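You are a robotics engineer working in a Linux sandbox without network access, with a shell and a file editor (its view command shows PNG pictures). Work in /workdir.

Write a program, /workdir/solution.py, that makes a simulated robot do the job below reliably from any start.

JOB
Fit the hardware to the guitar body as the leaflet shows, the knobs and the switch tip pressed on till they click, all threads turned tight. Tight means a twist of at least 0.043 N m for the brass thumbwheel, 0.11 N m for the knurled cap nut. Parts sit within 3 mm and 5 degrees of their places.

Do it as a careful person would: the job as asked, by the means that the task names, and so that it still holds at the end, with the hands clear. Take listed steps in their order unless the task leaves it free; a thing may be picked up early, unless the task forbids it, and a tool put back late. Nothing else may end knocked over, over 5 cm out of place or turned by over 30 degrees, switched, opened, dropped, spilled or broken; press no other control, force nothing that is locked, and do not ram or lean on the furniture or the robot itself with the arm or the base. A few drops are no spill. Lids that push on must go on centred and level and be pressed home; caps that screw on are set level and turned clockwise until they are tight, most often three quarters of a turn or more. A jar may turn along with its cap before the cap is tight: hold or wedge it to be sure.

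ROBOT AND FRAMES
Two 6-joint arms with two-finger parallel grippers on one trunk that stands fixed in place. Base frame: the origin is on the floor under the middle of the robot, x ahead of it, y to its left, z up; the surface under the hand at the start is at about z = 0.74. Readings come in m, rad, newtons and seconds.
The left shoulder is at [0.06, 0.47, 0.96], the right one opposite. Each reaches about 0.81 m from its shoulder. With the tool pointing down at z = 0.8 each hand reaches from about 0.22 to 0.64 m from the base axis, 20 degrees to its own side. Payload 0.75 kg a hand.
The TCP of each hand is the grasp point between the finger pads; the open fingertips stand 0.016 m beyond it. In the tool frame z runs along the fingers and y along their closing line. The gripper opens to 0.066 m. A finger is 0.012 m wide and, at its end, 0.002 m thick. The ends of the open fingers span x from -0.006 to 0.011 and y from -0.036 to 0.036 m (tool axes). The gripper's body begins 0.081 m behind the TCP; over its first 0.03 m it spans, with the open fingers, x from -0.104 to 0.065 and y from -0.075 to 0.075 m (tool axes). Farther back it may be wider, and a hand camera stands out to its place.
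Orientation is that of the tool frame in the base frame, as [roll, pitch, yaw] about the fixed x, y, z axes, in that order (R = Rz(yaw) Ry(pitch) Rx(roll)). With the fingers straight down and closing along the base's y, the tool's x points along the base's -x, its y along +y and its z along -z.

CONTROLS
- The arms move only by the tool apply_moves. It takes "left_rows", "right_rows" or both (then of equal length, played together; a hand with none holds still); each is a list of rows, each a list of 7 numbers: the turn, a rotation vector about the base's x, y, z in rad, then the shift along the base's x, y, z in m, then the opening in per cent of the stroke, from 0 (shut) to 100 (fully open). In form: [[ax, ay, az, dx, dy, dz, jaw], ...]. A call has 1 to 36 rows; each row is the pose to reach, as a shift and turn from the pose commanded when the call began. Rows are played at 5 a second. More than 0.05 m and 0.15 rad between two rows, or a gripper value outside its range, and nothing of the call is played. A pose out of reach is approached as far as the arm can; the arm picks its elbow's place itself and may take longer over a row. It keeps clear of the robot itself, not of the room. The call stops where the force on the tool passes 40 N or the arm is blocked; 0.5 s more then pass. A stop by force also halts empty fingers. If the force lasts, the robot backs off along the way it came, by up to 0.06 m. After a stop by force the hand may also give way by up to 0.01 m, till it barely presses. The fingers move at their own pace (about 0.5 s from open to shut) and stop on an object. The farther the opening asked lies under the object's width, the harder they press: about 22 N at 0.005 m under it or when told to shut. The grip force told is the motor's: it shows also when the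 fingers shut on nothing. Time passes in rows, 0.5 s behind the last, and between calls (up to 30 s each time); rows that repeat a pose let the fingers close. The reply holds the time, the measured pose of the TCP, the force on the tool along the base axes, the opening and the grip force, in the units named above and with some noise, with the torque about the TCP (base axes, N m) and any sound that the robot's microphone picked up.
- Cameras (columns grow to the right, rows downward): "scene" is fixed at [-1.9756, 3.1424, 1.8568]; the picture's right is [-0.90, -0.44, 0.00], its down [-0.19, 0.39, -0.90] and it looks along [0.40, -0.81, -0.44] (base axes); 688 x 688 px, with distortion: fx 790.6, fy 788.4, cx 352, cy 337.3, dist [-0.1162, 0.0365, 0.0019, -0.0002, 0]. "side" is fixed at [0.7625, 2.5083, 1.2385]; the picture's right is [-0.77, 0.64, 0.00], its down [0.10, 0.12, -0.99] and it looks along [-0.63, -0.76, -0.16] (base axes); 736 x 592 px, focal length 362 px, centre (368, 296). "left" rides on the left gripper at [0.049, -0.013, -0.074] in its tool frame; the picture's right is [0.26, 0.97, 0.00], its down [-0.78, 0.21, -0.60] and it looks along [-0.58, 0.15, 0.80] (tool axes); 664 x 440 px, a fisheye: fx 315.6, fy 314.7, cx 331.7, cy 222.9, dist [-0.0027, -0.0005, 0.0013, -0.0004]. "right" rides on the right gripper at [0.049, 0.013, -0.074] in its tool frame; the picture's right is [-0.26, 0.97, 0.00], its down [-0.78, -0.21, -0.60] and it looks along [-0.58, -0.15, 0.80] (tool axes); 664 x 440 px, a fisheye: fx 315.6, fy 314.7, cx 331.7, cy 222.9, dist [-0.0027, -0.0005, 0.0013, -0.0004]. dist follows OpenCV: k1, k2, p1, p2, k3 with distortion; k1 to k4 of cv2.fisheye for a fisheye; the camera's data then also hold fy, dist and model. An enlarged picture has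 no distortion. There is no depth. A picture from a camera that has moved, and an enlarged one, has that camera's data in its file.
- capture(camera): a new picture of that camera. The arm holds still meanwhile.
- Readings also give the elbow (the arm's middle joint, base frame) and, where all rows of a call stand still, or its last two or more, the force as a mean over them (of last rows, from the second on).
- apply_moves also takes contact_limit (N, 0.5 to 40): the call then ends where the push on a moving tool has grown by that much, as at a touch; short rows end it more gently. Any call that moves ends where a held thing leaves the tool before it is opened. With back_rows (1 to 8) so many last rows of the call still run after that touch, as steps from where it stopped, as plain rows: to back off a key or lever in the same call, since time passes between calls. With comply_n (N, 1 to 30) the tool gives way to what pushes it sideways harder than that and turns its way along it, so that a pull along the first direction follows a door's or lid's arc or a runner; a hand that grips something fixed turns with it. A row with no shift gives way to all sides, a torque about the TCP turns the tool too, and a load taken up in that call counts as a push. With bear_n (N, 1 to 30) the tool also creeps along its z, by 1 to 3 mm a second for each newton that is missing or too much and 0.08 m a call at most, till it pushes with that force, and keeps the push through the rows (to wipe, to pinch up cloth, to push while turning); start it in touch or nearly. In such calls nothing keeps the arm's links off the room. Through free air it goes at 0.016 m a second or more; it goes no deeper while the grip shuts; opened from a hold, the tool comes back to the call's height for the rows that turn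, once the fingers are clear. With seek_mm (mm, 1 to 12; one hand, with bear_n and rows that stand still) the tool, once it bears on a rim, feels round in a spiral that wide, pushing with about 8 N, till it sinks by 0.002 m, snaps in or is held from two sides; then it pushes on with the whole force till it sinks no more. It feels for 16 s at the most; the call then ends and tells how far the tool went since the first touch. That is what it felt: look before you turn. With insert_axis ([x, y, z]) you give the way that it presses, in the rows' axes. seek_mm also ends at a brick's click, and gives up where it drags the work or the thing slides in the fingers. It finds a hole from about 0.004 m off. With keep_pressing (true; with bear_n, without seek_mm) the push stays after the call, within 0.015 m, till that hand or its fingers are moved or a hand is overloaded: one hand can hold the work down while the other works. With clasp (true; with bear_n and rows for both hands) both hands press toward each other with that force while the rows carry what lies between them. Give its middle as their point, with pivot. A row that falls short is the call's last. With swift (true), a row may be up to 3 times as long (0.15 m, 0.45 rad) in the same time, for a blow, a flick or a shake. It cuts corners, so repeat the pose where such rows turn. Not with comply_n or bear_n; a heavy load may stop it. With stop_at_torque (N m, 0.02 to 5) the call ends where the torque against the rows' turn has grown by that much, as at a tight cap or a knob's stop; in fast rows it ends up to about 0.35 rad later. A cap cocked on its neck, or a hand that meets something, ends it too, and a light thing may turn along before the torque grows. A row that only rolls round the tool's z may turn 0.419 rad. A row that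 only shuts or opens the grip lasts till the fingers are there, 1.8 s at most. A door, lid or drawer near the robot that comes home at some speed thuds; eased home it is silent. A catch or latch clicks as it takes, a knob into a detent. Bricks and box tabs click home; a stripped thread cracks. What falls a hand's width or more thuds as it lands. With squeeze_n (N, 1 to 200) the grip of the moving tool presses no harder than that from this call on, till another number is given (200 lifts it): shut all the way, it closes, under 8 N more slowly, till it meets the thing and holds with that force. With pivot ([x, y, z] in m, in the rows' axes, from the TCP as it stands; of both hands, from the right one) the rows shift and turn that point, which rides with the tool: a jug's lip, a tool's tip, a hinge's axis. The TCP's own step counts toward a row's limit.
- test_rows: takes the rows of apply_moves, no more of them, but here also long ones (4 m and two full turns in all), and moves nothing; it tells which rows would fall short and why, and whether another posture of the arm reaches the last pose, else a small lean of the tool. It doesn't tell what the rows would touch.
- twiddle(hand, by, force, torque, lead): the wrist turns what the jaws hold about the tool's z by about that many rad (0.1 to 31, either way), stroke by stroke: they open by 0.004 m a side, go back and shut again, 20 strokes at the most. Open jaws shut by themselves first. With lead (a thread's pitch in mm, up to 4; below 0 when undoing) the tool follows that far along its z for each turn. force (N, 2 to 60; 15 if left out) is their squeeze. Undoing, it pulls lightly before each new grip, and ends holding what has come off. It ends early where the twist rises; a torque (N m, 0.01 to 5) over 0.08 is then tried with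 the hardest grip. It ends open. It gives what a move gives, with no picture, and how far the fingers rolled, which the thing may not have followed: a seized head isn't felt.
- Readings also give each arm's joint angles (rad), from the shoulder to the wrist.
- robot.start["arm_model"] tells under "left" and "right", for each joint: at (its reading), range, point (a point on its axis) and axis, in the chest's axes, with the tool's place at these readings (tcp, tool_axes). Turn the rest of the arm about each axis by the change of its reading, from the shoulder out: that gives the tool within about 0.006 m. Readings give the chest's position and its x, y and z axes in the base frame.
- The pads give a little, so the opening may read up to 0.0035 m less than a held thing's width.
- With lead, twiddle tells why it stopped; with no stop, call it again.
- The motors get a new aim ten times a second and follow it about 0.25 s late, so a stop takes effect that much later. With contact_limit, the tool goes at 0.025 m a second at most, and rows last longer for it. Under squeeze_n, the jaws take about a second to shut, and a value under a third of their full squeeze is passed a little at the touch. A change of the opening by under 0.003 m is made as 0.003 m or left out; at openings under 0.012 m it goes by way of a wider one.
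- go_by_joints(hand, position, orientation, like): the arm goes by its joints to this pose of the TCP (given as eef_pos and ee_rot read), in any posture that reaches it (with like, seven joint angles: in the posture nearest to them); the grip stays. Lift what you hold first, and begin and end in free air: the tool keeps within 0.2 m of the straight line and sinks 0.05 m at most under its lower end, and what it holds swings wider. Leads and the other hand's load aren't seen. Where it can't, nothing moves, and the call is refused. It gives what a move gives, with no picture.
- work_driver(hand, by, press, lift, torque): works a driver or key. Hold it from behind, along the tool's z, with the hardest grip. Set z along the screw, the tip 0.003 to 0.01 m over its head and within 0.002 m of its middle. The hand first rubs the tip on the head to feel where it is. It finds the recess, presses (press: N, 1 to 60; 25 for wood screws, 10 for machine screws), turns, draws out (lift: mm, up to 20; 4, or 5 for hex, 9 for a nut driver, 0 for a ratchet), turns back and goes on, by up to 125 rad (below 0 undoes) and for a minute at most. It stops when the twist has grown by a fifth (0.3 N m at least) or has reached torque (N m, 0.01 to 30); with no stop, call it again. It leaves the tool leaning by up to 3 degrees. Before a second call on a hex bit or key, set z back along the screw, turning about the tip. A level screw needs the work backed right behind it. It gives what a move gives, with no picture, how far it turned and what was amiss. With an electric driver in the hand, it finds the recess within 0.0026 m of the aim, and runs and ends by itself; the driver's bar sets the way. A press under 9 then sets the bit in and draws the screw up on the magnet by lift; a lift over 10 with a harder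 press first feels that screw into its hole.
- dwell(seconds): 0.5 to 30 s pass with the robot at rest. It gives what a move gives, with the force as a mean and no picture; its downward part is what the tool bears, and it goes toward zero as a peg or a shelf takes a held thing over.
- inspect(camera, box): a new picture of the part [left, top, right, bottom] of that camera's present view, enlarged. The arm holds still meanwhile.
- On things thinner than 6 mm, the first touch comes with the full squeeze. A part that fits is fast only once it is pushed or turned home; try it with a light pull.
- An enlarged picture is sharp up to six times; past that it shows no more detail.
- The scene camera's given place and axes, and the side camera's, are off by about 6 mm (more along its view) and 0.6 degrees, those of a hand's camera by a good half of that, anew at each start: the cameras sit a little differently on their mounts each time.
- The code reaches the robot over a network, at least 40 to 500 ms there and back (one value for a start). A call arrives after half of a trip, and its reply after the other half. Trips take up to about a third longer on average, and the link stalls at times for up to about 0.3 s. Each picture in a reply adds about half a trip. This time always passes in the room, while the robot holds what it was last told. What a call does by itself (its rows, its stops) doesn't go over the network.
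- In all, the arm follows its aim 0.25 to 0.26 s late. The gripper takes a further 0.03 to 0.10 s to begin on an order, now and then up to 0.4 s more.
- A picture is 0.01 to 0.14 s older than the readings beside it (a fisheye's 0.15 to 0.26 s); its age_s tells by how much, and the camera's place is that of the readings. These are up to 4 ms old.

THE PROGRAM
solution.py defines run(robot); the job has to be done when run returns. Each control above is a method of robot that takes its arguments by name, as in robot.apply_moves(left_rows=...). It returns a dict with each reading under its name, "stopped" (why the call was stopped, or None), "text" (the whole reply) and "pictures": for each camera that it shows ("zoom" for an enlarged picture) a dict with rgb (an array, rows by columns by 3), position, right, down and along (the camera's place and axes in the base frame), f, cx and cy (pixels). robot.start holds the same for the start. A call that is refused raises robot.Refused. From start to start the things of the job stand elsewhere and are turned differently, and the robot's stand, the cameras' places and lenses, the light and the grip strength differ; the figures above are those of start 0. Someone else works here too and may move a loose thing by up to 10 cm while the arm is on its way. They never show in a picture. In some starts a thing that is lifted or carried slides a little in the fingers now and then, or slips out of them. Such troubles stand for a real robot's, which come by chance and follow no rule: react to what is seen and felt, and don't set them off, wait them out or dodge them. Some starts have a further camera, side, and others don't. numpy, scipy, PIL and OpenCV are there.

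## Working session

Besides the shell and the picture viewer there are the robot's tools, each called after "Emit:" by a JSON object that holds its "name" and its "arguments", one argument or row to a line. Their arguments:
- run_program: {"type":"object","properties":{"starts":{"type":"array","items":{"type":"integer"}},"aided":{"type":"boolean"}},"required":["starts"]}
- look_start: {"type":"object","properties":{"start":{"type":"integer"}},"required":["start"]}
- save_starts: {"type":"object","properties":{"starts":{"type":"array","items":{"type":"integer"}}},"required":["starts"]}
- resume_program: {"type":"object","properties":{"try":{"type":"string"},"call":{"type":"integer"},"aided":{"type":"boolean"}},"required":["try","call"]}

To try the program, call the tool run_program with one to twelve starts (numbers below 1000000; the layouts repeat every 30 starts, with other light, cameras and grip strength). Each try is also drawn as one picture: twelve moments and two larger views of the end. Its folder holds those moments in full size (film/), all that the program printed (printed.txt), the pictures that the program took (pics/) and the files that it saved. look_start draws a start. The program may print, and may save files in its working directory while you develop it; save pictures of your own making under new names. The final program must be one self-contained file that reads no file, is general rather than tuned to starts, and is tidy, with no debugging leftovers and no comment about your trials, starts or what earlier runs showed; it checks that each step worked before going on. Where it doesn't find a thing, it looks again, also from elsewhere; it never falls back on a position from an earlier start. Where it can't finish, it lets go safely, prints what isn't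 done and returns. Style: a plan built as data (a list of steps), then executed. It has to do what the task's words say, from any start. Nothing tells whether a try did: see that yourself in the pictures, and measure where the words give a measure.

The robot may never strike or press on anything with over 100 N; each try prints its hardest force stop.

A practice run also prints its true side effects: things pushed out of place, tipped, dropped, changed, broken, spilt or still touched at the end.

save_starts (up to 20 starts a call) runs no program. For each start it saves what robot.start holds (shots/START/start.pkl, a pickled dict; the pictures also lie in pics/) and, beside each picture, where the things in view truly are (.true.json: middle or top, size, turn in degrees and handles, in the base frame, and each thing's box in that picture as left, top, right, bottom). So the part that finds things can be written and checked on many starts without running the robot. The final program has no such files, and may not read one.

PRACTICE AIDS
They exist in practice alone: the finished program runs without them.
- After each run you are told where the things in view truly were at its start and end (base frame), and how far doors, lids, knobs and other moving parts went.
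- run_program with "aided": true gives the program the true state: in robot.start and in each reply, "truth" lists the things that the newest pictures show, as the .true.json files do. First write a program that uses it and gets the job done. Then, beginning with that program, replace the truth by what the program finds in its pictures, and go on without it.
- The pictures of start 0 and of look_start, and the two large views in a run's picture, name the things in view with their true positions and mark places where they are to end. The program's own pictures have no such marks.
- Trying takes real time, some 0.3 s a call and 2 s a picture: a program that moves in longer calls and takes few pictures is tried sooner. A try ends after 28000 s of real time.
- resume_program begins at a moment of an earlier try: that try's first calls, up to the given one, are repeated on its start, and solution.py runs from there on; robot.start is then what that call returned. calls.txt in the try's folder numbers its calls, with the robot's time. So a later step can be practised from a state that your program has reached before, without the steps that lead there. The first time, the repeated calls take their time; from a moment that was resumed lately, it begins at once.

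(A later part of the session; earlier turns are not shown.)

```bash
cd /workdir && cat src/35_parts.py src/36_colour.py src/37_recognise.py src/40_kin.py
```

```text
# ---------------------------------------------------------------- the loose parts
# A part's frame lies in the middle of its foot, with z up and x along its length.

def lathe(*profile):
    """Points on a turned part, from pairs of radius and height in mm."""
    return np.vstack([circle(Z * z, radius, around(32)) for radius, z in profile]) * MM


def slab(half_length, half_width, corner, height, chamfer):
    """Points on a block with round corners, from its sizes in mm."""
    quarter = np.linspace(-1, 1, 7) * np.pi / 4
    return np.vstack([circle((x * (half_length - corner), y * (half_width - corner), z),
                             corner - inset, np.arctan2(y, x) + quarter)
                      for inset, z in ((0, 0), (0, height - chamfer), (chamfer, height))
                      for x in (1, -1) for y in (1, -1)]) * MM


@dataclass(eq=False)
class Kind:
    """A kind of part. Its rings are circles on its top or foot: x, height and radius in mm.

    The fingertips stay at grip_height over its foot. A crest stands up between a bar's holes.
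    On its back it comes to rest at a roll of upset degrees."""
    name: str
    side: str
    colours: list
    solid: np.ndarray
    rings: list
    grip_height: float
    crest: float = 0.0
    upset: float = 180.0
    count: int = 1

    def __post_init__(self):
        self.half_length, self.half_width, self.height = self.solid.max(0)
        self.round = self.half_length < 1.1 * self.half_width
        self.middle = Z * self.height / 2
        self.least_width = 2 * self.half_width if self.round else self.height

    def outline(self, frame):
        """Its outline at a pose in the camera frame. Chrome flanks mirror the table and hardly show."""
        facing = unit(inverse(frame)[:3, 3])[2]
        shown = (self.solid[:, 2] > 0) == (facing > 0)
        solid = self.solid[shown] if self.crest and abs(facing) > 0.4 else self.solid
        return silhouette_edges(solid, frame, 60, ANY)

    def marks(self, frame):
        """Those of its rings that face the camera."""
        out, eye = NO_EDGES, inverse(frame)[:3, 3]
        for x, height, radius in self.rings:
            centre = np.array([x, 0, height]) * MM
            if unit(eye - centre)[2] * (1 if height else -1) > 0.25:
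                out += ring_edges(centre, radius * MM, around(12 if radius < 5 else 20), ANY)
        return out

    def edges(self, frame):
        return self.outline(frame) + self.marks(frame)

    def top(self):
        """Only its top, for when the rest is sunk in."""
        return replace(self, solid=self.solid[self.solid[:, 2] > 0])

    def attitudes(self, yaw, uneven):
        """The ways in which it can come to rest, upright ones first. On uneven ground it may be cocked."""
        if self.round:
            return ([np.eye(3)] + [turn(X * np.pi)] * (self is not WHEEL)
                    + [turn(Z * angle) @ turn(Y * tilt * DEG) for angle in around(12)
                       for tilt in (90, 35)[:1 + uneven]])
        return [turn(Z * (yaw + twist * DEG)) @ turn(X * roll * DEG)
                for roll in (0, 90, -90, self.upset, -self.upset) for twist in (0, -6, 6)]

    def resting(self, place, rotation, floor):
        """Its pose with its middle over a place and its lowest point on a floor."""
        frame = pose(np.r_[place[:2], 0] - rotation @ self.middle, rotation)
        points = np.vstack([self.solid, Z * (self.height + self.crest)])
        return raised(frame, floor - carry(frame, points)[:, 2].min())


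PICKUP_SOLID = slab(43.1, 17.5, 5, 25, 1)
POLE_PITCH = 10.3
POLES = [(POLE_PITCH * i, 25.6, 2.4) for i in np.arange(6) - 2.5]

WHEEL = Kind("thumbwheel", "right", ["gold"], lathe((9.1, 0), (9.55, 0.5), (9.55, 6.9), (9.1, 7.4)),
             [(0, z, radius) for z in (0, 7.4) for radius in (3.58, 9.1)], 1 * MM, count=2)
NUT = Kind("cap nut", "right", ["chrome"], lathe((9, 0), (8.8, 9.7), (8, 11.2), (3.7, 12.8)),
           [(0, 0, 3.3)], 2 * MM, count=2)
KNOB = Kind("knob", "right", ["black"], lathe((11.36, 0), (11.4, 13.6), (10.2, 15.3), (5.8, 16.4)),
            [(0, 0, 3.3)], 3.5 * MM, count=2)
TIP = Kind("switch tip", "right", ["cream"], lathe((5.5, 0), (5.6, 12.6), (4.8, 15), (2.7, 16.6)),
           [(0, 0, 2.3)], 3 * MM)
BRIDGE = Kind("bridge", "left", ["chrome", "cream", "gold"], slab(44, 6.9, 6.89, 9, 0.7),
              [(x, z, 2.8) for x in (-37, 37) for z in (0, 9)], 1.5 * MM, 5 * MM, 130)
TAILPIECE = Kind("tailpiece", "left", ["chrome", "cream", "gold"], slab(51, 8.75, 8.74, 11.7, 0.8),
                 [(x, z, 3.3) for x in (-41, 41) for z in (0, 11.7)], 2 * MM, 3.3 * MM, 166)
CREAM_PICKUP = Kind("cream pickup", "left", ["cream"], PICKUP_SOLID, POLES, 14.5 * MM)
BLACK_PICKUP = Kind("black pickup", "left", ["black"], PICKUP_SOLID, POLES, 14.5 * MM)
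LOOKALIKES = [[CREAM_PICKUP], [BLACK_PICKUP], [TAILPIECE, BRIDGE], [KNOB], [WHEEL], [NUT, TIP]]


@dataclass(eq=False)
class Part:
    """A part at a pose, and how well the pictures bear that out."""
    kind: Kind
    frame: np.ndarray
    merit: float = 1.0

    @property
    def middle(self):
        return carry(self.frame, self.kind.middle)

    @property
    def solid(self):
        return carry(self.frame, self.kind.solid)

    @property
    def envelope(self):
        """A convex solid that takes in its crest, too."""
        crest = self.kind.solid[self.kind.solid[:, 2] > 0] * (0.68, 0.8, 1) + Z * self.kind.crest
        return carry(self.frame, np.vstack([self.kind.solid, crest]))

    @property
    def tilt(self):
        return angle_between(self.frame[:3, 2], Z)

    @property
    def lying(self):
        return bool(abs(self.frame[2, 2]) < (0.6 if self.kind.round else 0.75))

    @property
    def all_round(self):
        """Whether it is the same from every side."""
        return self.kind.round and abs(self.frame[2, 2]) > 0.93

    @property
    def heading(self):
        """The azimuth of the line across which it is gripped."""
        if self.kind.round:
            return 0.0 if self.all_round else float(np.arctan2(self.frame[1, 2], self.frame[0, 2]))
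        return yaw_of(self.frame)

    @property
    def width(self):
        return self.kind.height + self.kind.crest / 2 if self.lying and not self.kind.round else (
            2 * self.kind.half_width)

    def seen_from(self, frame):
        return Part(self.kind, frame @ self.frame, self.merit)

    def turned_over(self):
        return replace(self, frame=self.frame @ pose(Z * self.kind.height, turn(X * np.pi)))

    def shifted(self):
        """A long part one pole piece farther either way, where its edges would look much the same."""
        return [] if self.kind.round else [
            replace(self, frame=self.frame @ pose(X * way * POLE_PITCH * MM)) for way in (1, -1)]

    def surroundings(self, margin):
        """Points that frame the part for an enlarged picture."""
        return np.vstack([self.solid[::4] + margin * way for way in (X, -X, Y, -Y)])


# ---------------------------------------------------------------- colours
# A tone is the logarithm of green, of red over green and of blue over green, less the cloth's.

COLOURS = {"cloth": (0, 0, 0), "cream": (0.65, 0.28, -0.01), "chrome": (0.6, 0.245, 0.11),
           "black": (-0.58, 0.25, 0.125), "gold": (0.3, 0.46, -0.63), "board": (0.3, 0.44, -0.21),
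           "body": (0.03, 0.66, -0.15), "flank": (-0.45, 0.81, -0.6)}
TONE_SCALE = np.array([0.3, 0.06, 0.06], np.float32)


def tones(rgb):
    red, green, blue = np.moveaxis(np.log(rgb + 4), -1, 0)
    return np.stack([green, red - green, blue - green], -1)


def cloth_tone(picture):
    """The tone of the cloth, which is the greenest thing on the table."""
    x, y = np.meshgrid(np.arange(0.22, 0.75, 0.01), np.arange(-0.55, 0.55, 0.01))
    seen, pixels = picture.sight(np.c_[x.ravel(), y.ravel(), np.full(x.size, TABLE_Z)])
    samples = tones(picture.colours(pixels[seen][None], cv2.GaussianBlur(picture.image, (0, 0), 1.5))[0])
    return np.median(samples[samples[:, 1] < np.percentile(samples[:, 1], 15) + 0.12], 0)


def colour_shares(rgb, cloth):
    """For each of the COLOURS, how much every pixel looks like it."""
    scaled = (tones(rgb) - cloth) / TONE_SCALE
    likeness = np.array([1 / (1 + ((scaled - np.float32(tone) / TONE_SCALE) ** 2).sum(-1))
                         for tone in COLOURS.values()], np.float32)
    likeness *= likeness * likeness
    return dict(zip(COLOURS, likeness / likeness.sum(0)))


# ---------------------------------------------------------------- parts in close pictures

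def colour_match(picture, part):
    """How much of what is in view of a part has its colours."""
    solid = part.solid[::3]
    seen, pixels = picture.sight(np.vstack([part.middle + share * (solid - part.middle)
                                            for share in (0.3, 0.55, 0.8)]))
    if not seen.any():
        return 0.0
    shares = colour_shares(picture.colours(pixels[seen][None])[0], picture.cloth)
    return float(sum(shares[colour] for colour in part.kind.colours).mean())


def refined(picture, part, spread, axes=np.eye(4), reaches=(6, 4, 3, 2, 1.5, 1)):
    """A part fitted to a picture. spread holds the doubts of its place and its turn in the given axes."""
    to_camera = inverse(picture.camera)
    start = to_camera @ part.frame
    fit = fit_edges(picture, part.kind.edges, start, start, spread_of(*spread, to_camera @ axes),
                    reaches, faint=2.0)
    fixed = spread_of(0.01 * MM, 0.01 * DEG)
    outline, marks = (fit_edges(picture, edges_at, fit.frame, fit.frame, fixed, [1], faint)
                      for edges_at, faint in ((part.kind.outline, 2.0), (part.kind.marks, 3.5)))
    part = Part(part.kind, picture.camera @ fit.frame)
    part.merit = outline.share * min(1, outline.matched / 15)
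    if marks.matched + marks.missed:
        part.merit += (0.6 if part.kind.round else 1.0) * (marks.share - 0.5)
    part.merit *= min(1, 0.2 + 2.5 * colour_match(picture, part))
    return part


def slid(picture, part, edges_at, reach):
    """A part moved, level and within reach, to where its edges fit a picture best."""
    seen = inverse(picture.camera) @ part.frame
    middle = carry(seen, part.kind.middle)
    swing, merit = best_shift(picture, edges_at(seen).seen_from(seen), reach / norm(middle), 6.0)
    eye, ray = picture.camera[:3, 3], picture.camera[:3, :3] @ swing @ middle
    shift = eye + ray * (part.middle[2] - eye[2]) / ray[2] - part.middle
    return Part(part.kind, pose(shift) @ part.frame, merit)


def settled(picture, part, uneven=0.0):
    """A part fitted to a picture as resting on a floor, which may be uneven by some height."""
    rolls = part.kind.round and part.lying
    tilt = 15 * DEG if uneven else 3 * DEG if rolls else 0.7 * DEG
    part = refined(picture, part, ((4 * MM, 4 * MM, (0.7 if part.kind.round else 1.3) * MM + uneven / 2),
                                   (tilt, tilt, 12 * DEG if rolls else 4 * DEG)))
    part.merit -= 0.12 * bool(uneven)
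    return part


def likelihood(part):
    return part.merit + (0.06 if part.kind.round else 0.12) * (part.tilt < 5 * DEG)


def fits_near(picture, kind, near, floors, reach):
    """Parts of a kind fitted to a picture within reach of another part, resting on each of the floors."""
    trials = [Part(kind, kind.resting(near.middle, rotation, floors[0]))
              for rotation in kind.attitudes(yaw_of(near.frame), len(floors) > 1)]
    trials = ([slid(picture, trials[0], kind.outline, reach)]
              + sorted((slid(picture, trial, kind.edges, reach) for trial in trials),
                       key=lambda trial: -trial.merit - 1.0 * (trial.tilt < DEG))[:5])
    for trial in trials:
        ray = trial.middle - picture.camera[:3, 3]
        for floor in floors:
            yield settled(picture, Part(kind, pose(ray * (floor - floors[0]) / ray[2]) @ trial.frame))
        if len(floors) > 1:
            yield settled(picture, trial, np.ptp(floors))


def readings(picture, guess, floors):
    """What may lie near a guess in a close picture, on one of the floors: the likeliest parts."""
    kinds = next(kinds for kinds in LOOKALIKES if guess.kind in kinds)
    found = [part for kind in kinds for part in fits_near(picture, kind, guess, floors, 10 * MM)]
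    best = max(found, key=likelihood)
    if not best.kind.round and best.merit < 1.2:
        found += [part for near in [best] + best.shifted()
                  for part in fits_near(picture, guess.kind, near, floors, 5 * MM)]
    for part in found:
        part.merit -= 0.15 * (part.kind is not guess.kind and not part.kind.round)
    return sorted(found, key=likelihood)[::-1]


def agreed(pictures, parts):
    """The one of several parts that fits all the pictures best."""
    def checked(part):
        fits = [refined(picture, part, (1 * MM, 3 * DEG), reaches=(4, 3, 2, 1)) for picture in pictures]
        middle = np.mean([fit.middle for fit in fits], 0)
        step = np.mean([difference(fit.frame, part.frame) for fit in fits], 0)
        scatter = max(norm(fit.middle - middle) for fit in fits)
        return Part(part.kind, nudged(part.frame, step), np.mean([fit.merit for fit in fits]) - 30 * scatter)

    return max(map(checked, parts), key=likelihood)


def in_hand(picture, part, tool):
    """A held part fitted to a picture, allowing for its having slid or swung in the fingers."""
    steady = refined(picture, part, ((1 * MM, 0.4 * MM, 1.3 * MM), np.array([0.7, 3, 0.7]) * DEG), tool)
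    if steady.merit > (0.8 if part.kind.round else 1.1):
        return steady
    pinch = carry(tool, (PAD_X, 0, FINGER_TIP - 4 * MM))
    swung = [part.seen_from(pose(pinch) @ pose(rotation=turn(tool[:3, 1] * swing * DEG)) @ pose(-pinch))
             for swing in (0, 7, -7, 15, -15)]
    trials = [slid(picture, Part(trial.kind, raised(trial.frame, -drop * MM)), trial.kind.edges, 1.5 * MM)
              for trial in swung + part.shifted() for drop in (-3, 0, 3, 6)]
    moved = [refined(picture, trial, ((1.5 * MM, 0.4 * MM, 2.5 * MM), np.array([1, 6, 1]) * DEG), tool)
             for trial in sorted(trials, key=lambda trial: -trial.merit)[:3]]
    return max([steady] + moved, key=lambda fit: fit.merit + 0.1 * (fit is steady))


# ---------------------------------------------------------------- arm kinematics

MOVING_JOINTS = [0, 1, 3, 4, 5, 6]


class Chain:
    """The six joints of an arm, from the model that the robot gives at the start."""

    def __init__(self, model, chest):
        def column(name):
            return np.array(model[name], float)[MOVING_JOINTS]
        self.at, self.limits, self.axes = column("at"), column("range"), unit(column("axis"))
        self.points = carry(chest, column("point"))
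        self.axes = self.axes @ chest[:3, :3].T
        self.tool = chest @ pose(model["tcp"], Rotation.from_matrix(np.transpose(model["tool_axes"])).as_matrix())
        self.shoulder = self.points[1]

    def links(self, joints):
        """The tool's pose, and every joint's axis and a point on it."""
        frame, axes, points = np.eye(4), np.zeros((6, 3)), np.zeros((6, 3))
        for i in range(6):
            axes[i], points[i] = frame[:3, :3] @ self.axes[i], carry(frame, self.points[i])
            rotation = turn(self.axes[i] * (joints[i] - self.at[i]))
            frame = frame @ pose(self.points[i] - rotation @ self.points[i], rotation)
        return frame @ self.tool, axes, points

    def forward(self, joints):
        return self.links(joints)[0]

    def jacobian(self, joints):
        tool, axes, points = self.links(joints)
        return np.c_[np.cross(axes, tool[:3, 3] - points), axes].T

    def solve(self, target, joints):
        """Joint angles for a pose, from rough ones and heedless of limits, and how far they miss it."""
        joints = np.array(joints, float)
        for _ in range(50):
            miss = difference(target, self.forward(joints))
            if abs(miss).max() < 1e-6:
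                break
            slope = self.jacobian(joints)
            step = np.linalg.solve(slope.T @ slope + 1e-6 * np.eye(6), slope.T @ miss)
            joints += step * min(1, 0.3 / abs(step).max())
            joints[:3] = np.clip(joints[:3], *self.limits[:3].T)
        return joints, float(abs(miss).max())

    def allows(self, joints, margin=0.0):
        return bool(np.all((joints > self.limits[:, 0] + margin) & (joints < self.limits[:, 1] - margin)))
```

```bash
cd /workdir && cat src/50_arm.py src/55_chart.py src/60_world.py
```

```text
# ---------------------------------------------------------------- moving an arm

STROKE = 66 * MM
UPPER_ARM, FOREARM, WRIST_LENGTH = 0.306, 0.3, 0.2
LOWEST_ELBOW = 0.053
JOINT_MARGIN = np.array([0.1, 0.015, 0.1, 0.1, 0.1, 0.1])
TRAVEL_WRIST_Z = 1.09
FRICTION_LAG = np.array([4.8, 12.8, 7.0, 2.2, 1.6, 5.2]) * 1e-3
STIFFNESS = np.array([50, 265, 225, 20, 50, 10])     # of the joints, in N m for each rad
READY_JOINTS = np.array([0.0, 0.3, 1.4, 0.0, 1.4, 0.0])


def rows_between(start, end):
    """Poses from one command to the next in steps that a row may take."""
    step = difference(end, start)
    only_rolls = norm(step[:3]) < 0.2 * MM and angle_between(start[:3, 2], end[:3, 2]) < 0.002
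    count = int(max(norm(step[:3]) / 0.048, norm(step[3:]) / (0.41 if only_rolls else 0.145))) + 1
    return [nudged(start, step * (i + 1) / count) for i in range(count)]


class Arm:
    """One arm. Its poses are true ones, as far as the learnt joint errors tell them."""

    def __init__(self, robot, side):
        self.robot, self.side = robot, side
        self.mirror = 1 if side == "right" else -1
        start = robot.start
        self.chain = Chain(start["arm_model"][side],
                           pose(start["chest position"], np.transpose(start["chest axes"])))
        self.errors = np.array([0, 5, -17, 0, 0, 0, 0, 0, 0]) * 1e-3
        self.bias = np.zeros(6)
        self.jaw = STROKE
        self.command, self.held, self.cloth = None, None, None
        self.off_walls = lambda tool: tool
        self.heard = ""
        self.note(start)
        data = start["pictures"][side]
        self.lens = Lens(data)
        axes = Rotation.from_matrix(np.transpose([data["right"], data["down"], data["along"]]))
        self.mount = inverse(self.reading) @ pose(data["position"], axes.as_matrix())

    def note(self, reply):
        """Take in the readings of a reply."""
        def read(name):
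            return np.array(reply[f"{self.side}_{name}"], float)
        self.reply = reply
        self.reading = pose(read("eef_pos"), Rotation.from_euler("xyz", read("ee_rot")).as_matrix())
        self.joints = self.chain.solve(self.reading, read("joint angles")[MOVING_JOINTS])[0]
        self.width, self.force = float(read("gripper_width")), read("ft_force")
        self.heard += "".join(line for line in reply["text"].splitlines() if "heard" in line)
        return reply

    @property
    def clicked(self):
        return "snap" in self.heard or "click" in self.heard

    def tool_with(self, errors):
        return pose(errors[6:]) @ self.chain.forward(self.joints + errors[:6])

    @property
    def tool(self):
        return self.tool_with(self.errors)

    @property
    def camera(self):
        return self.tool @ self.mount

    @property
    def shoulder(self):
        return self.chain.shoulder + self.errors[6:]

    def bearing(self, place):
        """The azimuth of a place from the shoulder."""
        return float(np.arctan2(*(place[:2] - self.shoulder[:2])[::-1]))

    def spare_reach(self, target):
        """How much farther out the wrist could go than a pose needs it to."""
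        wrist = carry(target, -WRIST_LENGTH * Z) - self.shoulder
        elbow = max(LOWEST_ELBOW, wrist[2] * UPPER_ARM / (UPPER_ARM + FOREARM))
        spans = np.array([UPPER_ARM, FOREARM]) ** 2 - np.array([elbow, wrist[2] - elbow]) ** 2
        return np.sqrt(np.maximum(spans, 0)).sum() - norm(wrist[:2])

    def reaches(self, target, spare=0.0):
        """Whether the arm gets down to a pose with some reach and travel of each joint to spare."""
        high = self.joints_for(self.above(target)) if self.spare_reach(target) > spare else None
        low = None if high is None else self.joints_for(target, high)
        return low is not None and self.chain.allows(np.array([high, low]), JOINT_MARGIN)

    def fingertips_at(self, place, azimuth):
        """The most upright pose with reach to spare that has the fingertips at a place."""
        tools = [leaning(place, lean * DEG, azimuth) @ pose((-4 * MM, 0, -FINGER_TIP))
                 for lean in (0, 10, 20, 30)]
        return next((tool for tool in tools if self.reaches(tool, 15 * MM)), tools[-1])

    def drawn_in(self, target, spare=3 * MM):
        """A pose moved level toward the shoulder as far as it lies out of reach."""
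        wrist = carry(target, -WRIST_LENGTH * Z) - self.shoulder
        return pose(unit(wrist * (1, 1, 0)) * min(0, self.spare_reach(target) - spare)) @ target

    def above(self, target):
        """The pose over a target from which the hand can swing about without touching anything."""
        lift = TRAVEL_WRIST_Z - carry(target, -WRIST_LENGTH * Z)[2]
        return self.drawn_in(self.off_walls(self.drawn_in(raised(target, max(0, lift)))))

    def joints_for(self, target, near=None):
        """The joint readings at which the tool is at the target, or None if it is out of reach.

        Of the wrist's two postures it takes the one nearer to the given readings."""
        if self.spare_reach(target) < -2 * MM:
            return None
        rough = self.seed(target) if near is None else near + self.errors[:6]
        joints, miss = self.chain.solve(pose(-self.errors[6:]) @ target, rough)
        if abs(wrap(joints[3] - rough[3])) > np.pi / 2:
            joints[3:] = joints[3] + np.pi, -joints[4], joints[5] + np.pi
        middle = np.zeros(6) if near is None else rough
        return middle + wrap(joints - middle) - self.errors[:6] if miss < 1e-4 else None

    def seed(self, target):
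        """Rough joint angles for a pose, with the elbow up and the wrist not flipped."""
        wrist = carry(target, -WRIST_LENGTH * Z) - self.chain.shoulder
        joints = READY_JOINTS.copy()
        joints[0] = np.arctan2(wrist[1], wrist[0])
        joints[5] = np.clip(wrap(joints[0] - np.arctan2(-target[0, 1], target[1, 1])), -3, 3)
        return joints

    def sag(self, joints):
        """How far gravity bends each joint away from its command."""
        tool, axes, points = self.chain.links(joints)
        elbow, wrist, hand = ((np.cross(place - points, -Z) * axes).sum(1)
                              for place in (points[2], points[4], carry(tool, -0.09 * Z)))
        return np.array([0, 6 + 59 * elbow[1] - 33 * wrist[1] + 36 * hand[1],
                         43 * wrist[2] - 4 * hand[2] - 0.8, 95 * hand[3], 64 * hand[4], 0]) * 1e-3

    def aim(self, joints, direction):
        """The command that brings the joints to these readings when they come in a direction."""
        return self.chain.forward(joints - self.sag(joints) - self.bias + FRICTION_LAG * direction)

    def jump(self, target):
        """Go to a pose by the joints. This also makes the commanded pose known again."""
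        joints = self.joints_for(target)
        if joints is None:
            raise Trouble(f"the {self.side} hand can't reach a pose")
        joints = np.clip(joints, *(self.chain.limits + (0.02, -0.02)).T)
        self.bias[:] = 0
        command = self.aim(joints, np.clip((joints - self.joints) / 0.004, -1, 1))
        try:
            self.note(self.robot.go_by_joints(
                hand=self.side, position=command[:3, 3].tolist(),
                orientation=Rotation.from_matrix(command[:3, :3]).as_euler("xyz").tolist(),
                like=np.insert(joints, 2, 0.0).tolist()))
            self.command = None if self.reply["stopped"] else command
            self.check_hold()
        except self.robot.Refused:
            count = int(abs(joints - self.joints).max() / 0.1) + 1
            self.play([self.aim(between, 0) for between in np.linspace(self.joints, joints, count + 1)[1:]])
        if self.reply["stopped"]:
            raise Trouble(f"the {self.side} hand was stopped on its way")

    def play(self, commands, **options):
        """Play commanded poses as rows, in as many calls as that takes."""
        if self.command is None:
            self.command = self.aim(self.joints, 0)
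        commands = [row for pair in zip([self.command] + commands, commands) for row in rows_between(*pair)]
        for first in range(0, len(commands), 36):
            part = commands[first:first + 36]
            steps = [difference(command, self.command) for command in part]
            rows = [[*map(float, step[3:]), *map(float, step[:3]), 100 * self.jaw / STROKE]
                    for step in steps]
            self.note(self.robot.apply_moves(**{f"{self.side}_rows": rows}, **options))
            self.command = None if self.reply["stopped"] else part[-1]
            self.check_hold()
            if self.reply["stopped"]:
                break
        return self.reply

    def check_hold(self):
        if self.held and self.width < self.held.kind.least_width - 6 * MM:
            name, self.held = self.held.kind.name, None
            raise Trouble(f"the {name} slipped out of the fingers")

    def follow(self, targets, hold=1, keen=None, roughly=False, press=0.0, **options):
        """Pass through poses, a row each, making up for sag and friction, and pressing down with a force.

        Friction is made up for in full where a joint turns by keen or more in a row. Going roughly,
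        the wrist's joints turn evenly through its stretched pose, where they would else whirl round."""
        joints = [self.joints]
        for target in [self.drawn_in(target, -1 * MM) for target in targets[:-1]] + targets[-1:]:
            joints.append(self.joints_for(target, joints[-1]))
            if joints[-1] is None:
                raise Trouble(f"the {self.side} hand can't follow a way")
        joints = np.array(joints)
        if roughly and (abs(joints[:, 4]).min() < 0.15 or np.ptp(joints[:, 3]) > 0.6):
            end = self.joints_for(targets[-1], self.joints)
            joints[:, 3:] = np.linspace(self.joints[3:], (joints[-1] if end is None else end)[3:], len(joints))
        if roughly:
            joints[1:, 3:] = np.clip(joints[1:, 3:], *self.chain.limits[3:].T)
        if not self.chain.allows(joints[1:], -0.03):
            raise Trouble(f"a joint of the {self.side} arm is at its end")
        directions = np.clip(np.diff(joints, axis=0) / (keen or 0.002 / len(targets)), -1, 1)
        strain = -press * self.chain.jacobian(joints[-1])[2] / STIFFNESS
        commands = [self.aim(*pair) for pair in zip(joints[1:] + strain, directions)]
        self.play(commands + commands[-1:] * hold, **options)

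    def move(self, target, step=25 * MM, hold=1, **options):
        """Go straight to a pose. Returns what is still missing."""
        start = self.tool
        way = difference(target, start)
        count = int(max(norm(way[:3]) / step, norm(way[3:]) / (4 * step))) + 1
        self.follow([nudged(start, way * (i + 1) / count) for i in range(count)], hold, **options)
        return difference(target, self.tool)

    def travel(self, target):
        """Go to a pose in free air: straight if it is near, else over the top of everything."""
        way = difference(target, self.tool)
        if norm(way[:2]) > 0.03 or norm(way[3:]) > 0.3:
            self.rise()
            self.jump(self.above(target))
        if norm(difference(target, self.tool)[:3]) > 8 * MM:
            self.move(target, roughly=True)
        else:
            self.rest()

    def rise(self):
        if self.above(self.tool)[2, 3] > self.tool[2, 3] + 12 * MM:
            self.move(self.above(self.tool), 35 * MM, hold=0, roughly=True)

    def settle(self, target, sideways=1 * MM, height=1.5 * MM, step=12 * MM, tries=7):
        """Move to a pose in free air and repeat that until the readings agree with it or it is blocked."""
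        for leniency in 1.2 ** np.arange(tries):
            miss = self.move(target, step)
            if self.reply["stopped"] or miss[2] < -9 * MM:
                break
            self.bias += 0.3 * np.clip(self.joints - self.joints_for(target, self.joints), -0.01, 0.01)
            if norm(miss[:2]) < leniency * sideways and abs(miss[2]) < leniency * height:
                break
        return miss

    def grip(self, width, rows=4, **options):
        """Set the opening while the arm rests in the middle of its friction."""
        self.jaw = width
        return self.play([self.aim(self.joints, 0)] * rows, **options)

    def holds_fast(self):
        """Whether the held part resists a light pull."""
        height = self.tool[2, 3]
        self.move(raised(self.tool, 5.5 * MM), 3 * MM)
        return self.tool[2, 3] - height < 2.3 * MM

    def rest(self, seconds=0.5):
        return self.note(self.robot.dwell(seconds=seconds))

    def look(self, points=None):
        """A picture from the hand's camera, enlarged to the given points if there are any."""
        if points is None:
            data = self.robot.capture(camera=self.side)["pictures"][self.side]
        else:
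            pixels = self.lens.pixels(carry(inverse(self.camera), points))
            half = np.clip(np.ptp(pixels, axis=0).max() / 2 + 6, 50, 219)
            middle = np.clip((pixels.min(0) + pixels.max(0)) / 2, half, self.lens.size - half)
            box = [int(v) for v in np.r_[middle - half, middle + half]]
            data = self.robot.inspect(camera=self.side, box=box)["pictures"]["zoom"]
        return self.picture(data)

    def picture(self, data):
        fingers = [carry(inverse(self.mount), solid) for solid in finger_solids(self.width)]
        return Picture(data, self.camera, fingers, self.cloth)


# ---------------------------------------------------------------- the table from above

CELL = 2 * MM
GRID_X, GRID_Y = np.meshgrid(np.arange(0.12, 0.92, CELL), np.arange(-0.74, 0.74, CELL), indexing="ij")
GRID_CORNER = np.array([GRID_X[0, 0], GRID_Y[0, 0]])
CORNERS = np.array([(1, 1), (-1, 1), (-1, -1), (1, -1)])
BOARD_OUTLINE = CORNERS * (72, 58) * MM
BOARD_HEIGHT = 10 * MM
IN_ZONE = (abs(GRID_Y) < 0.62) & (GRID_X > 0.16) & (GRID_X < 0.9)


def cells_of(points):
    """Row and column of the cells under points, kept within the grid."""
    index = np.round((np.asarray(points)[..., :2] - GRID_CORNER) / CELL).astype(int)
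    return tuple(np.moveaxis(np.clip(index, 0, np.array(GRID_X.shape) - 1), -1, 0))


def painted(layer, polygon, value=1, corner=GRID_CORNER):
    """Fill a polygon on a layer whose first cell lies at the corner."""
    points = np.round((polygon[:, 1::-1] - corner[::-1]) / CELL * 16).astype(np.int32)
    return cv2.fillPoly(layer, [points], value, shift=4)


def footprint(polygon, margin=0.0):
    return grown(painted(np.zeros(GRID_X.shape, np.uint8), polygon), margin) > 0


def grown(layer, margin):
    size = 2 * int(round(margin / CELL)) + 1
    return cv2.dilate(layer, cv2.getStructuringElement(cv2.MORPH_ELLIPSE, (size, size)))


def shadow(solid):
    """The outline of a convex solid from above."""
    return solid[cv2.convexHull(np.float32(solid[:, :2]), returnPoints=False).ravel(), :2]


def hidden_by(part):
    """The cells that a part covers in pictures from above and a little aside."""
    return footprint(shadow(part.solid), 3 * MM + part.kind.height / 3)


def placed(outline, frame):
    return outline @ frame[:2, :2].T + frame[:2, 3]


class Chart:
    """How much of each colour pictures show a little above each cell. body holds the guitar's cells."""

    def __init__(self, pictures, body):
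        points = np.dstack([GRID_X, GRID_Y, TABLE_Z + BOARD_HEIGHT + body * BODY_HEIGHT]).reshape(-1, 3)
        total = np.zeros(GRID_X.shape, np.float32)
        self.shares = {colour: total.copy() for colour in COLOURS}
        for picture in pictures:
            seen, pixels = picture.sight(points)
            rays = picture.camera[:3, 3] - points
            past_body = points + rays * (BODY_HEIGHT - BOARD_HEIGHT) / rays[:, 2:]
            seen &= body.ravel() | ~body[cells_of(past_body)]
            distance = np.linalg.norm(rays, axis=1)
            weight = np.float32(seen * (0.3 / distance) ** 6).reshape(total.shape)
            total += weight
            smooth = cv2.GaussianBlur(picture.image, (0, 0), 0.7)
            for colour, share in colour_shares(smooth, picture.cloth).items():
                self.shares[colour] += weight * picture.colours(pixels.reshape(*total.shape, 2), share)
        self.seen = total > 0.01
        for share in self.shares.values():
            share *= self.seen / (total + 1e-9)

    def matches(self, colours, outline, yaws, free, gap, stride=1, seen=0.8):
        """Places on free cells where colours fill an outline and end there: rows of merit, x, y, yaw."""
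        layer = np.dstack([sum(self.shares[colour] for colour in colours), np.float32(self.seen)])
        blur = max(3, int(np.ptp(outline, axis=0).min() / 3 / CELL))
        likely = free & (cv2.blur(layer[..., 0], (blur, blur)) > 0.3)
        centres = np.argwhere(likely[::stride, ::stride])[:30000] * stride
        if not len(centres):
            return np.zeros((0, 4))
        count = int((np.linalg.norm(outline, axis=1).max() + gap) / CELL) + 5
        inside = painted(np.zeros((2 * count + 1,) * 2, np.uint8), outline, 1, np.full(2, -count * CELL))
        probes = [np.argwhere(mask) - count
                  for mask in (inside, grown(inside, gap + 6 * MM) - grown(inside, gap))]
        probes = [np.random.default_rng(0).permutation(cells)[:160 * stride] for cells in probes]
        merits = []
        for yaw in yaws:
            means = []
            for cells, least in zip(probes, (seen, seen / 2)):
                spots = np.float32(centres[:, None] + placed(cells, flat_pose(0, 0, 0, yaw)))
                share, known = cv2.remap(layer, spots[..., 1], spots[..., 0], cv2.INTER_NEAREST).mean(1).T
                means.append(share / np.maximum(known, least))
            merits.append(means[0] - means[1])
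        rows = np.c_[np.max(merits, 0), GRID_CORNER + CELL * centres, np.take(yaws, np.argmax(merits, 0))]
        return rows[np.argsort(-rows[:, 0])]

    def parts(self, kinds, floor, free):
        """The parts of some kinds that look alike, on the free cells."""
        found, free = [], free.copy()
        yellow = self.shares["gold"] + self.shares["board"] + self.shares["cream"]
        rows = [(*row, kind) for kind in kinds for row in self.matches(
            kind.colours, shadow(kind.solid), [0] if kind.round else around(60)[:30], free, kind.height / 5)]
        for merit, x, y, yaw, kind in sorted(rows, key=lambda row: -row[0]):
            if merit > (0.3 if kind.round else 0.5) and free[cells_of((x, y))]:
                part = Part(kind, flat_pose(x, y, floor[cells_of((x, y))], yaw), merit)
                if BRIDGE in kinds:     # it is told from the tailpiece by its brass saddles
                    part.kind = BRIDGE if yellow[footprint(shadow(part.solid))].mean() > 0.15 else TAILPIECE
                found.append(part)
                free &= ~hidden_by(part)
        return found

    def foreign(self, known):
        """The cells of things that are too big or too far out to be parts, apart from known ones."""
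        strange = np.uint8((self.shares["cloth"] < 0.3) & ~known)
        strange = cv2.morphologyEx(strange, cv2.MORPH_OPEN, np.ones((7, 7), np.uint8))
        _, labels, sizes, _ = cv2.connectedComponentsWithStats(strange)
        big = sizes[labels, cv2.CC_STAT_AREA] * CELL ** 2 > 0.015
        return (strange > 0) & (big | np.isin(labels, labels[~IN_ZONE]))


# ---------------------------------------------------------------- where the guitar and the hands are

JOINT_DOUBT = np.array([13, 5, 8, 40, 18, 45, 3, 3, 2]) * 1e-3
TOOL_DOUBT = spread_of(0.8 * MM, 0.3 * DEG)


def guitar_stamps(stride):
    """For each yaw, a coarse pattern that is positive on the body's wood and negative beside it."""
    count = int(0.27 / CELL / stride) * stride
    corner = np.full(2, -count * CELL)
    stamp = painted(np.zeros((2 * count + 1,) * 2, np.float32), BODY_OUTLINE, 1, corner)
    stamp = 2 * stamp - grown(stamp, 30 * MM)
    for place in CAVITIES.values():
        painted(stamp, place[:2] + CAVITY_HALF * CORNERS, -4, corner)
    stamp = cv2.blur(stamp, (stride, stride))
    return [(yaw, cv2.warpAffine(stamp, cv2.getRotationMatrix2D((count, count), yaw / DEG, 1),
                                 stamp.shape)[::stride, ::stride]) for yaw in around(72)]


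def guitar_guesses(picture, stride=4):
    """Rough places of the guitar, each with its pose in the camera frame, the likeliest first.

    They allow for the camera being tilted from where it is thought to be."""
    shares = colour_shares(cv2.GaussianBlur(picture.image, (0, 0), 1.5), picture.cloth)
    wood = 2 * shares["body"] + shares["flank"] - 1
    x, y = GRID_X[::stride, ::stride], GRID_Y[::stride, ::stride]
    cells = np.c_[x.ravel(), y.ravel(), np.full(x.size, TABLE_Z + BODY_HEIGHT)]
    stamps, guesses = guitar_stamps(stride), []
    for tilt in product(np.array([-4, 0, 4]) * DEG, np.array([-5, -2.5, 0, 2.5, 5]) * DEG):
        camera = nudged(picture.camera, np.r_[0, 0, 0, tilt, 0])
        seen, pixels = picture.sight(carry(picture.camera @ inverse(camera), cells))
        layer = picture.colours(pixels.reshape(*x.shape, 2), wood) * seen.reshape(x.shape)
        for yaw, stamp in stamps:
            merits = cv2.filter2D(layer, -1, stamp, borderType=cv2.BORDER_CONSTANT)
            place = np.r_[cells[merits.argmax(), :2], yaw]
            guesses.append((merits.max(), place, inverse(camera) @ Tracker.frame_at(place)))
    return [guess[1:] for guess in sorted(guesses, key=lambda guess: -guess[0])]


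class Tracker:
    """A Kalman filter for the guitar's place and both arms' joint errors, fed by pictures."""

    def __init__(self, arms):
        self.arms = arms
        self.place = np.zeros(3)
        self.spread = np.diag(np.r_[np.ones(3), JOINT_DOUBT, JOINT_DOUBT] ** 2)
        self.fitted = []

    @staticmethod
    def frame_at(place):
        return flat_pose(place[0], place[1], TABLE_Z + BODY_HEIGHT, place[2])

    @property
    def guitar(self):
        return self.frame_at(self.place)

    def loosen(self, shift, angle):
        """Allow for the guitar having moved by about this much."""
        self.spread[:3, :3] += np.diag([shift, shift, angle]) ** 2

    def restart(self, place):
        """Forget where the guitar was, for a rough new place."""
        self.place = np.array(place, float)
        self.spread[:3], self.spread[:, :3] = 0, 0
        self.loosen(20 * MM, 5 * DEG)

    def forecast(self, arm):
        """The guitar's expected pose in an arm's camera, its slope in the state and its spread."""
        first = 3 + 9 * self.arms.index(arm)

        def seen(step):
            tool = nudged(arm.tool_with(arm.errors + step[3:12]), step[12:])
            return inverse(tool @ arm.mount) @ self.frame_at(self.place + step[:3])

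        expected = seen(np.zeros(18))
        slopes = np.array([difference(seen(1e-5 * e), expected) for e in np.eye(18)]).T / 1e-5
        slope = np.zeros((6, 21))
        slope[:, :3], slope[:, first:first + 9] = slopes[:, :3], slopes[:, 3:12]
        spread = slope @ self.spread @ slope.T + slopes[:, 12:] @ TOOL_DOUBT @ slopes[:, 12:].T
        return expected, slope, spread

    def edges(self, frame):
        return guitar_edges(frame, self.fitted)

    def observe(self, arm, picture, guess=None):
        """Find the guitar in a picture. Returns its pose as this arm sees it now, or None."""
        expected, slope, spread = self.forecast(arm)
        span = 2.5 * np.sqrt(np.trace(spread[:2, :2]) / 2) / norm(expected[:3, 3])
        if guess is None:
            fit = lock_on(picture, self.edges, expected, expected, spread,
                          np.clip(span, 1.5 * DEG, 7.5 * DEG))
        else:
            fit = lock_on(picture, self.edges, guess, expected, spread, 3 * DEG)
        if fit.share < 0.62 or fit.matched < (15 if span < 2 * DEG else 30):
            return None
        gain = self.spread @ slope.T @ np.linalg.inv(spread)
        step = gain @ difference(fit.frame, expected)
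        left = np.linalg.inv(np.linalg.inv(spread) + fit.information)
        self.spread -= gain @ (spread - left) @ gain.T
        self.place += step[:3]
        for i, other in enumerate(self.arms):
            other.errors += step[3 + 9 * i:12 + 9 * i]
        return arm.camera @ fit.frame
```

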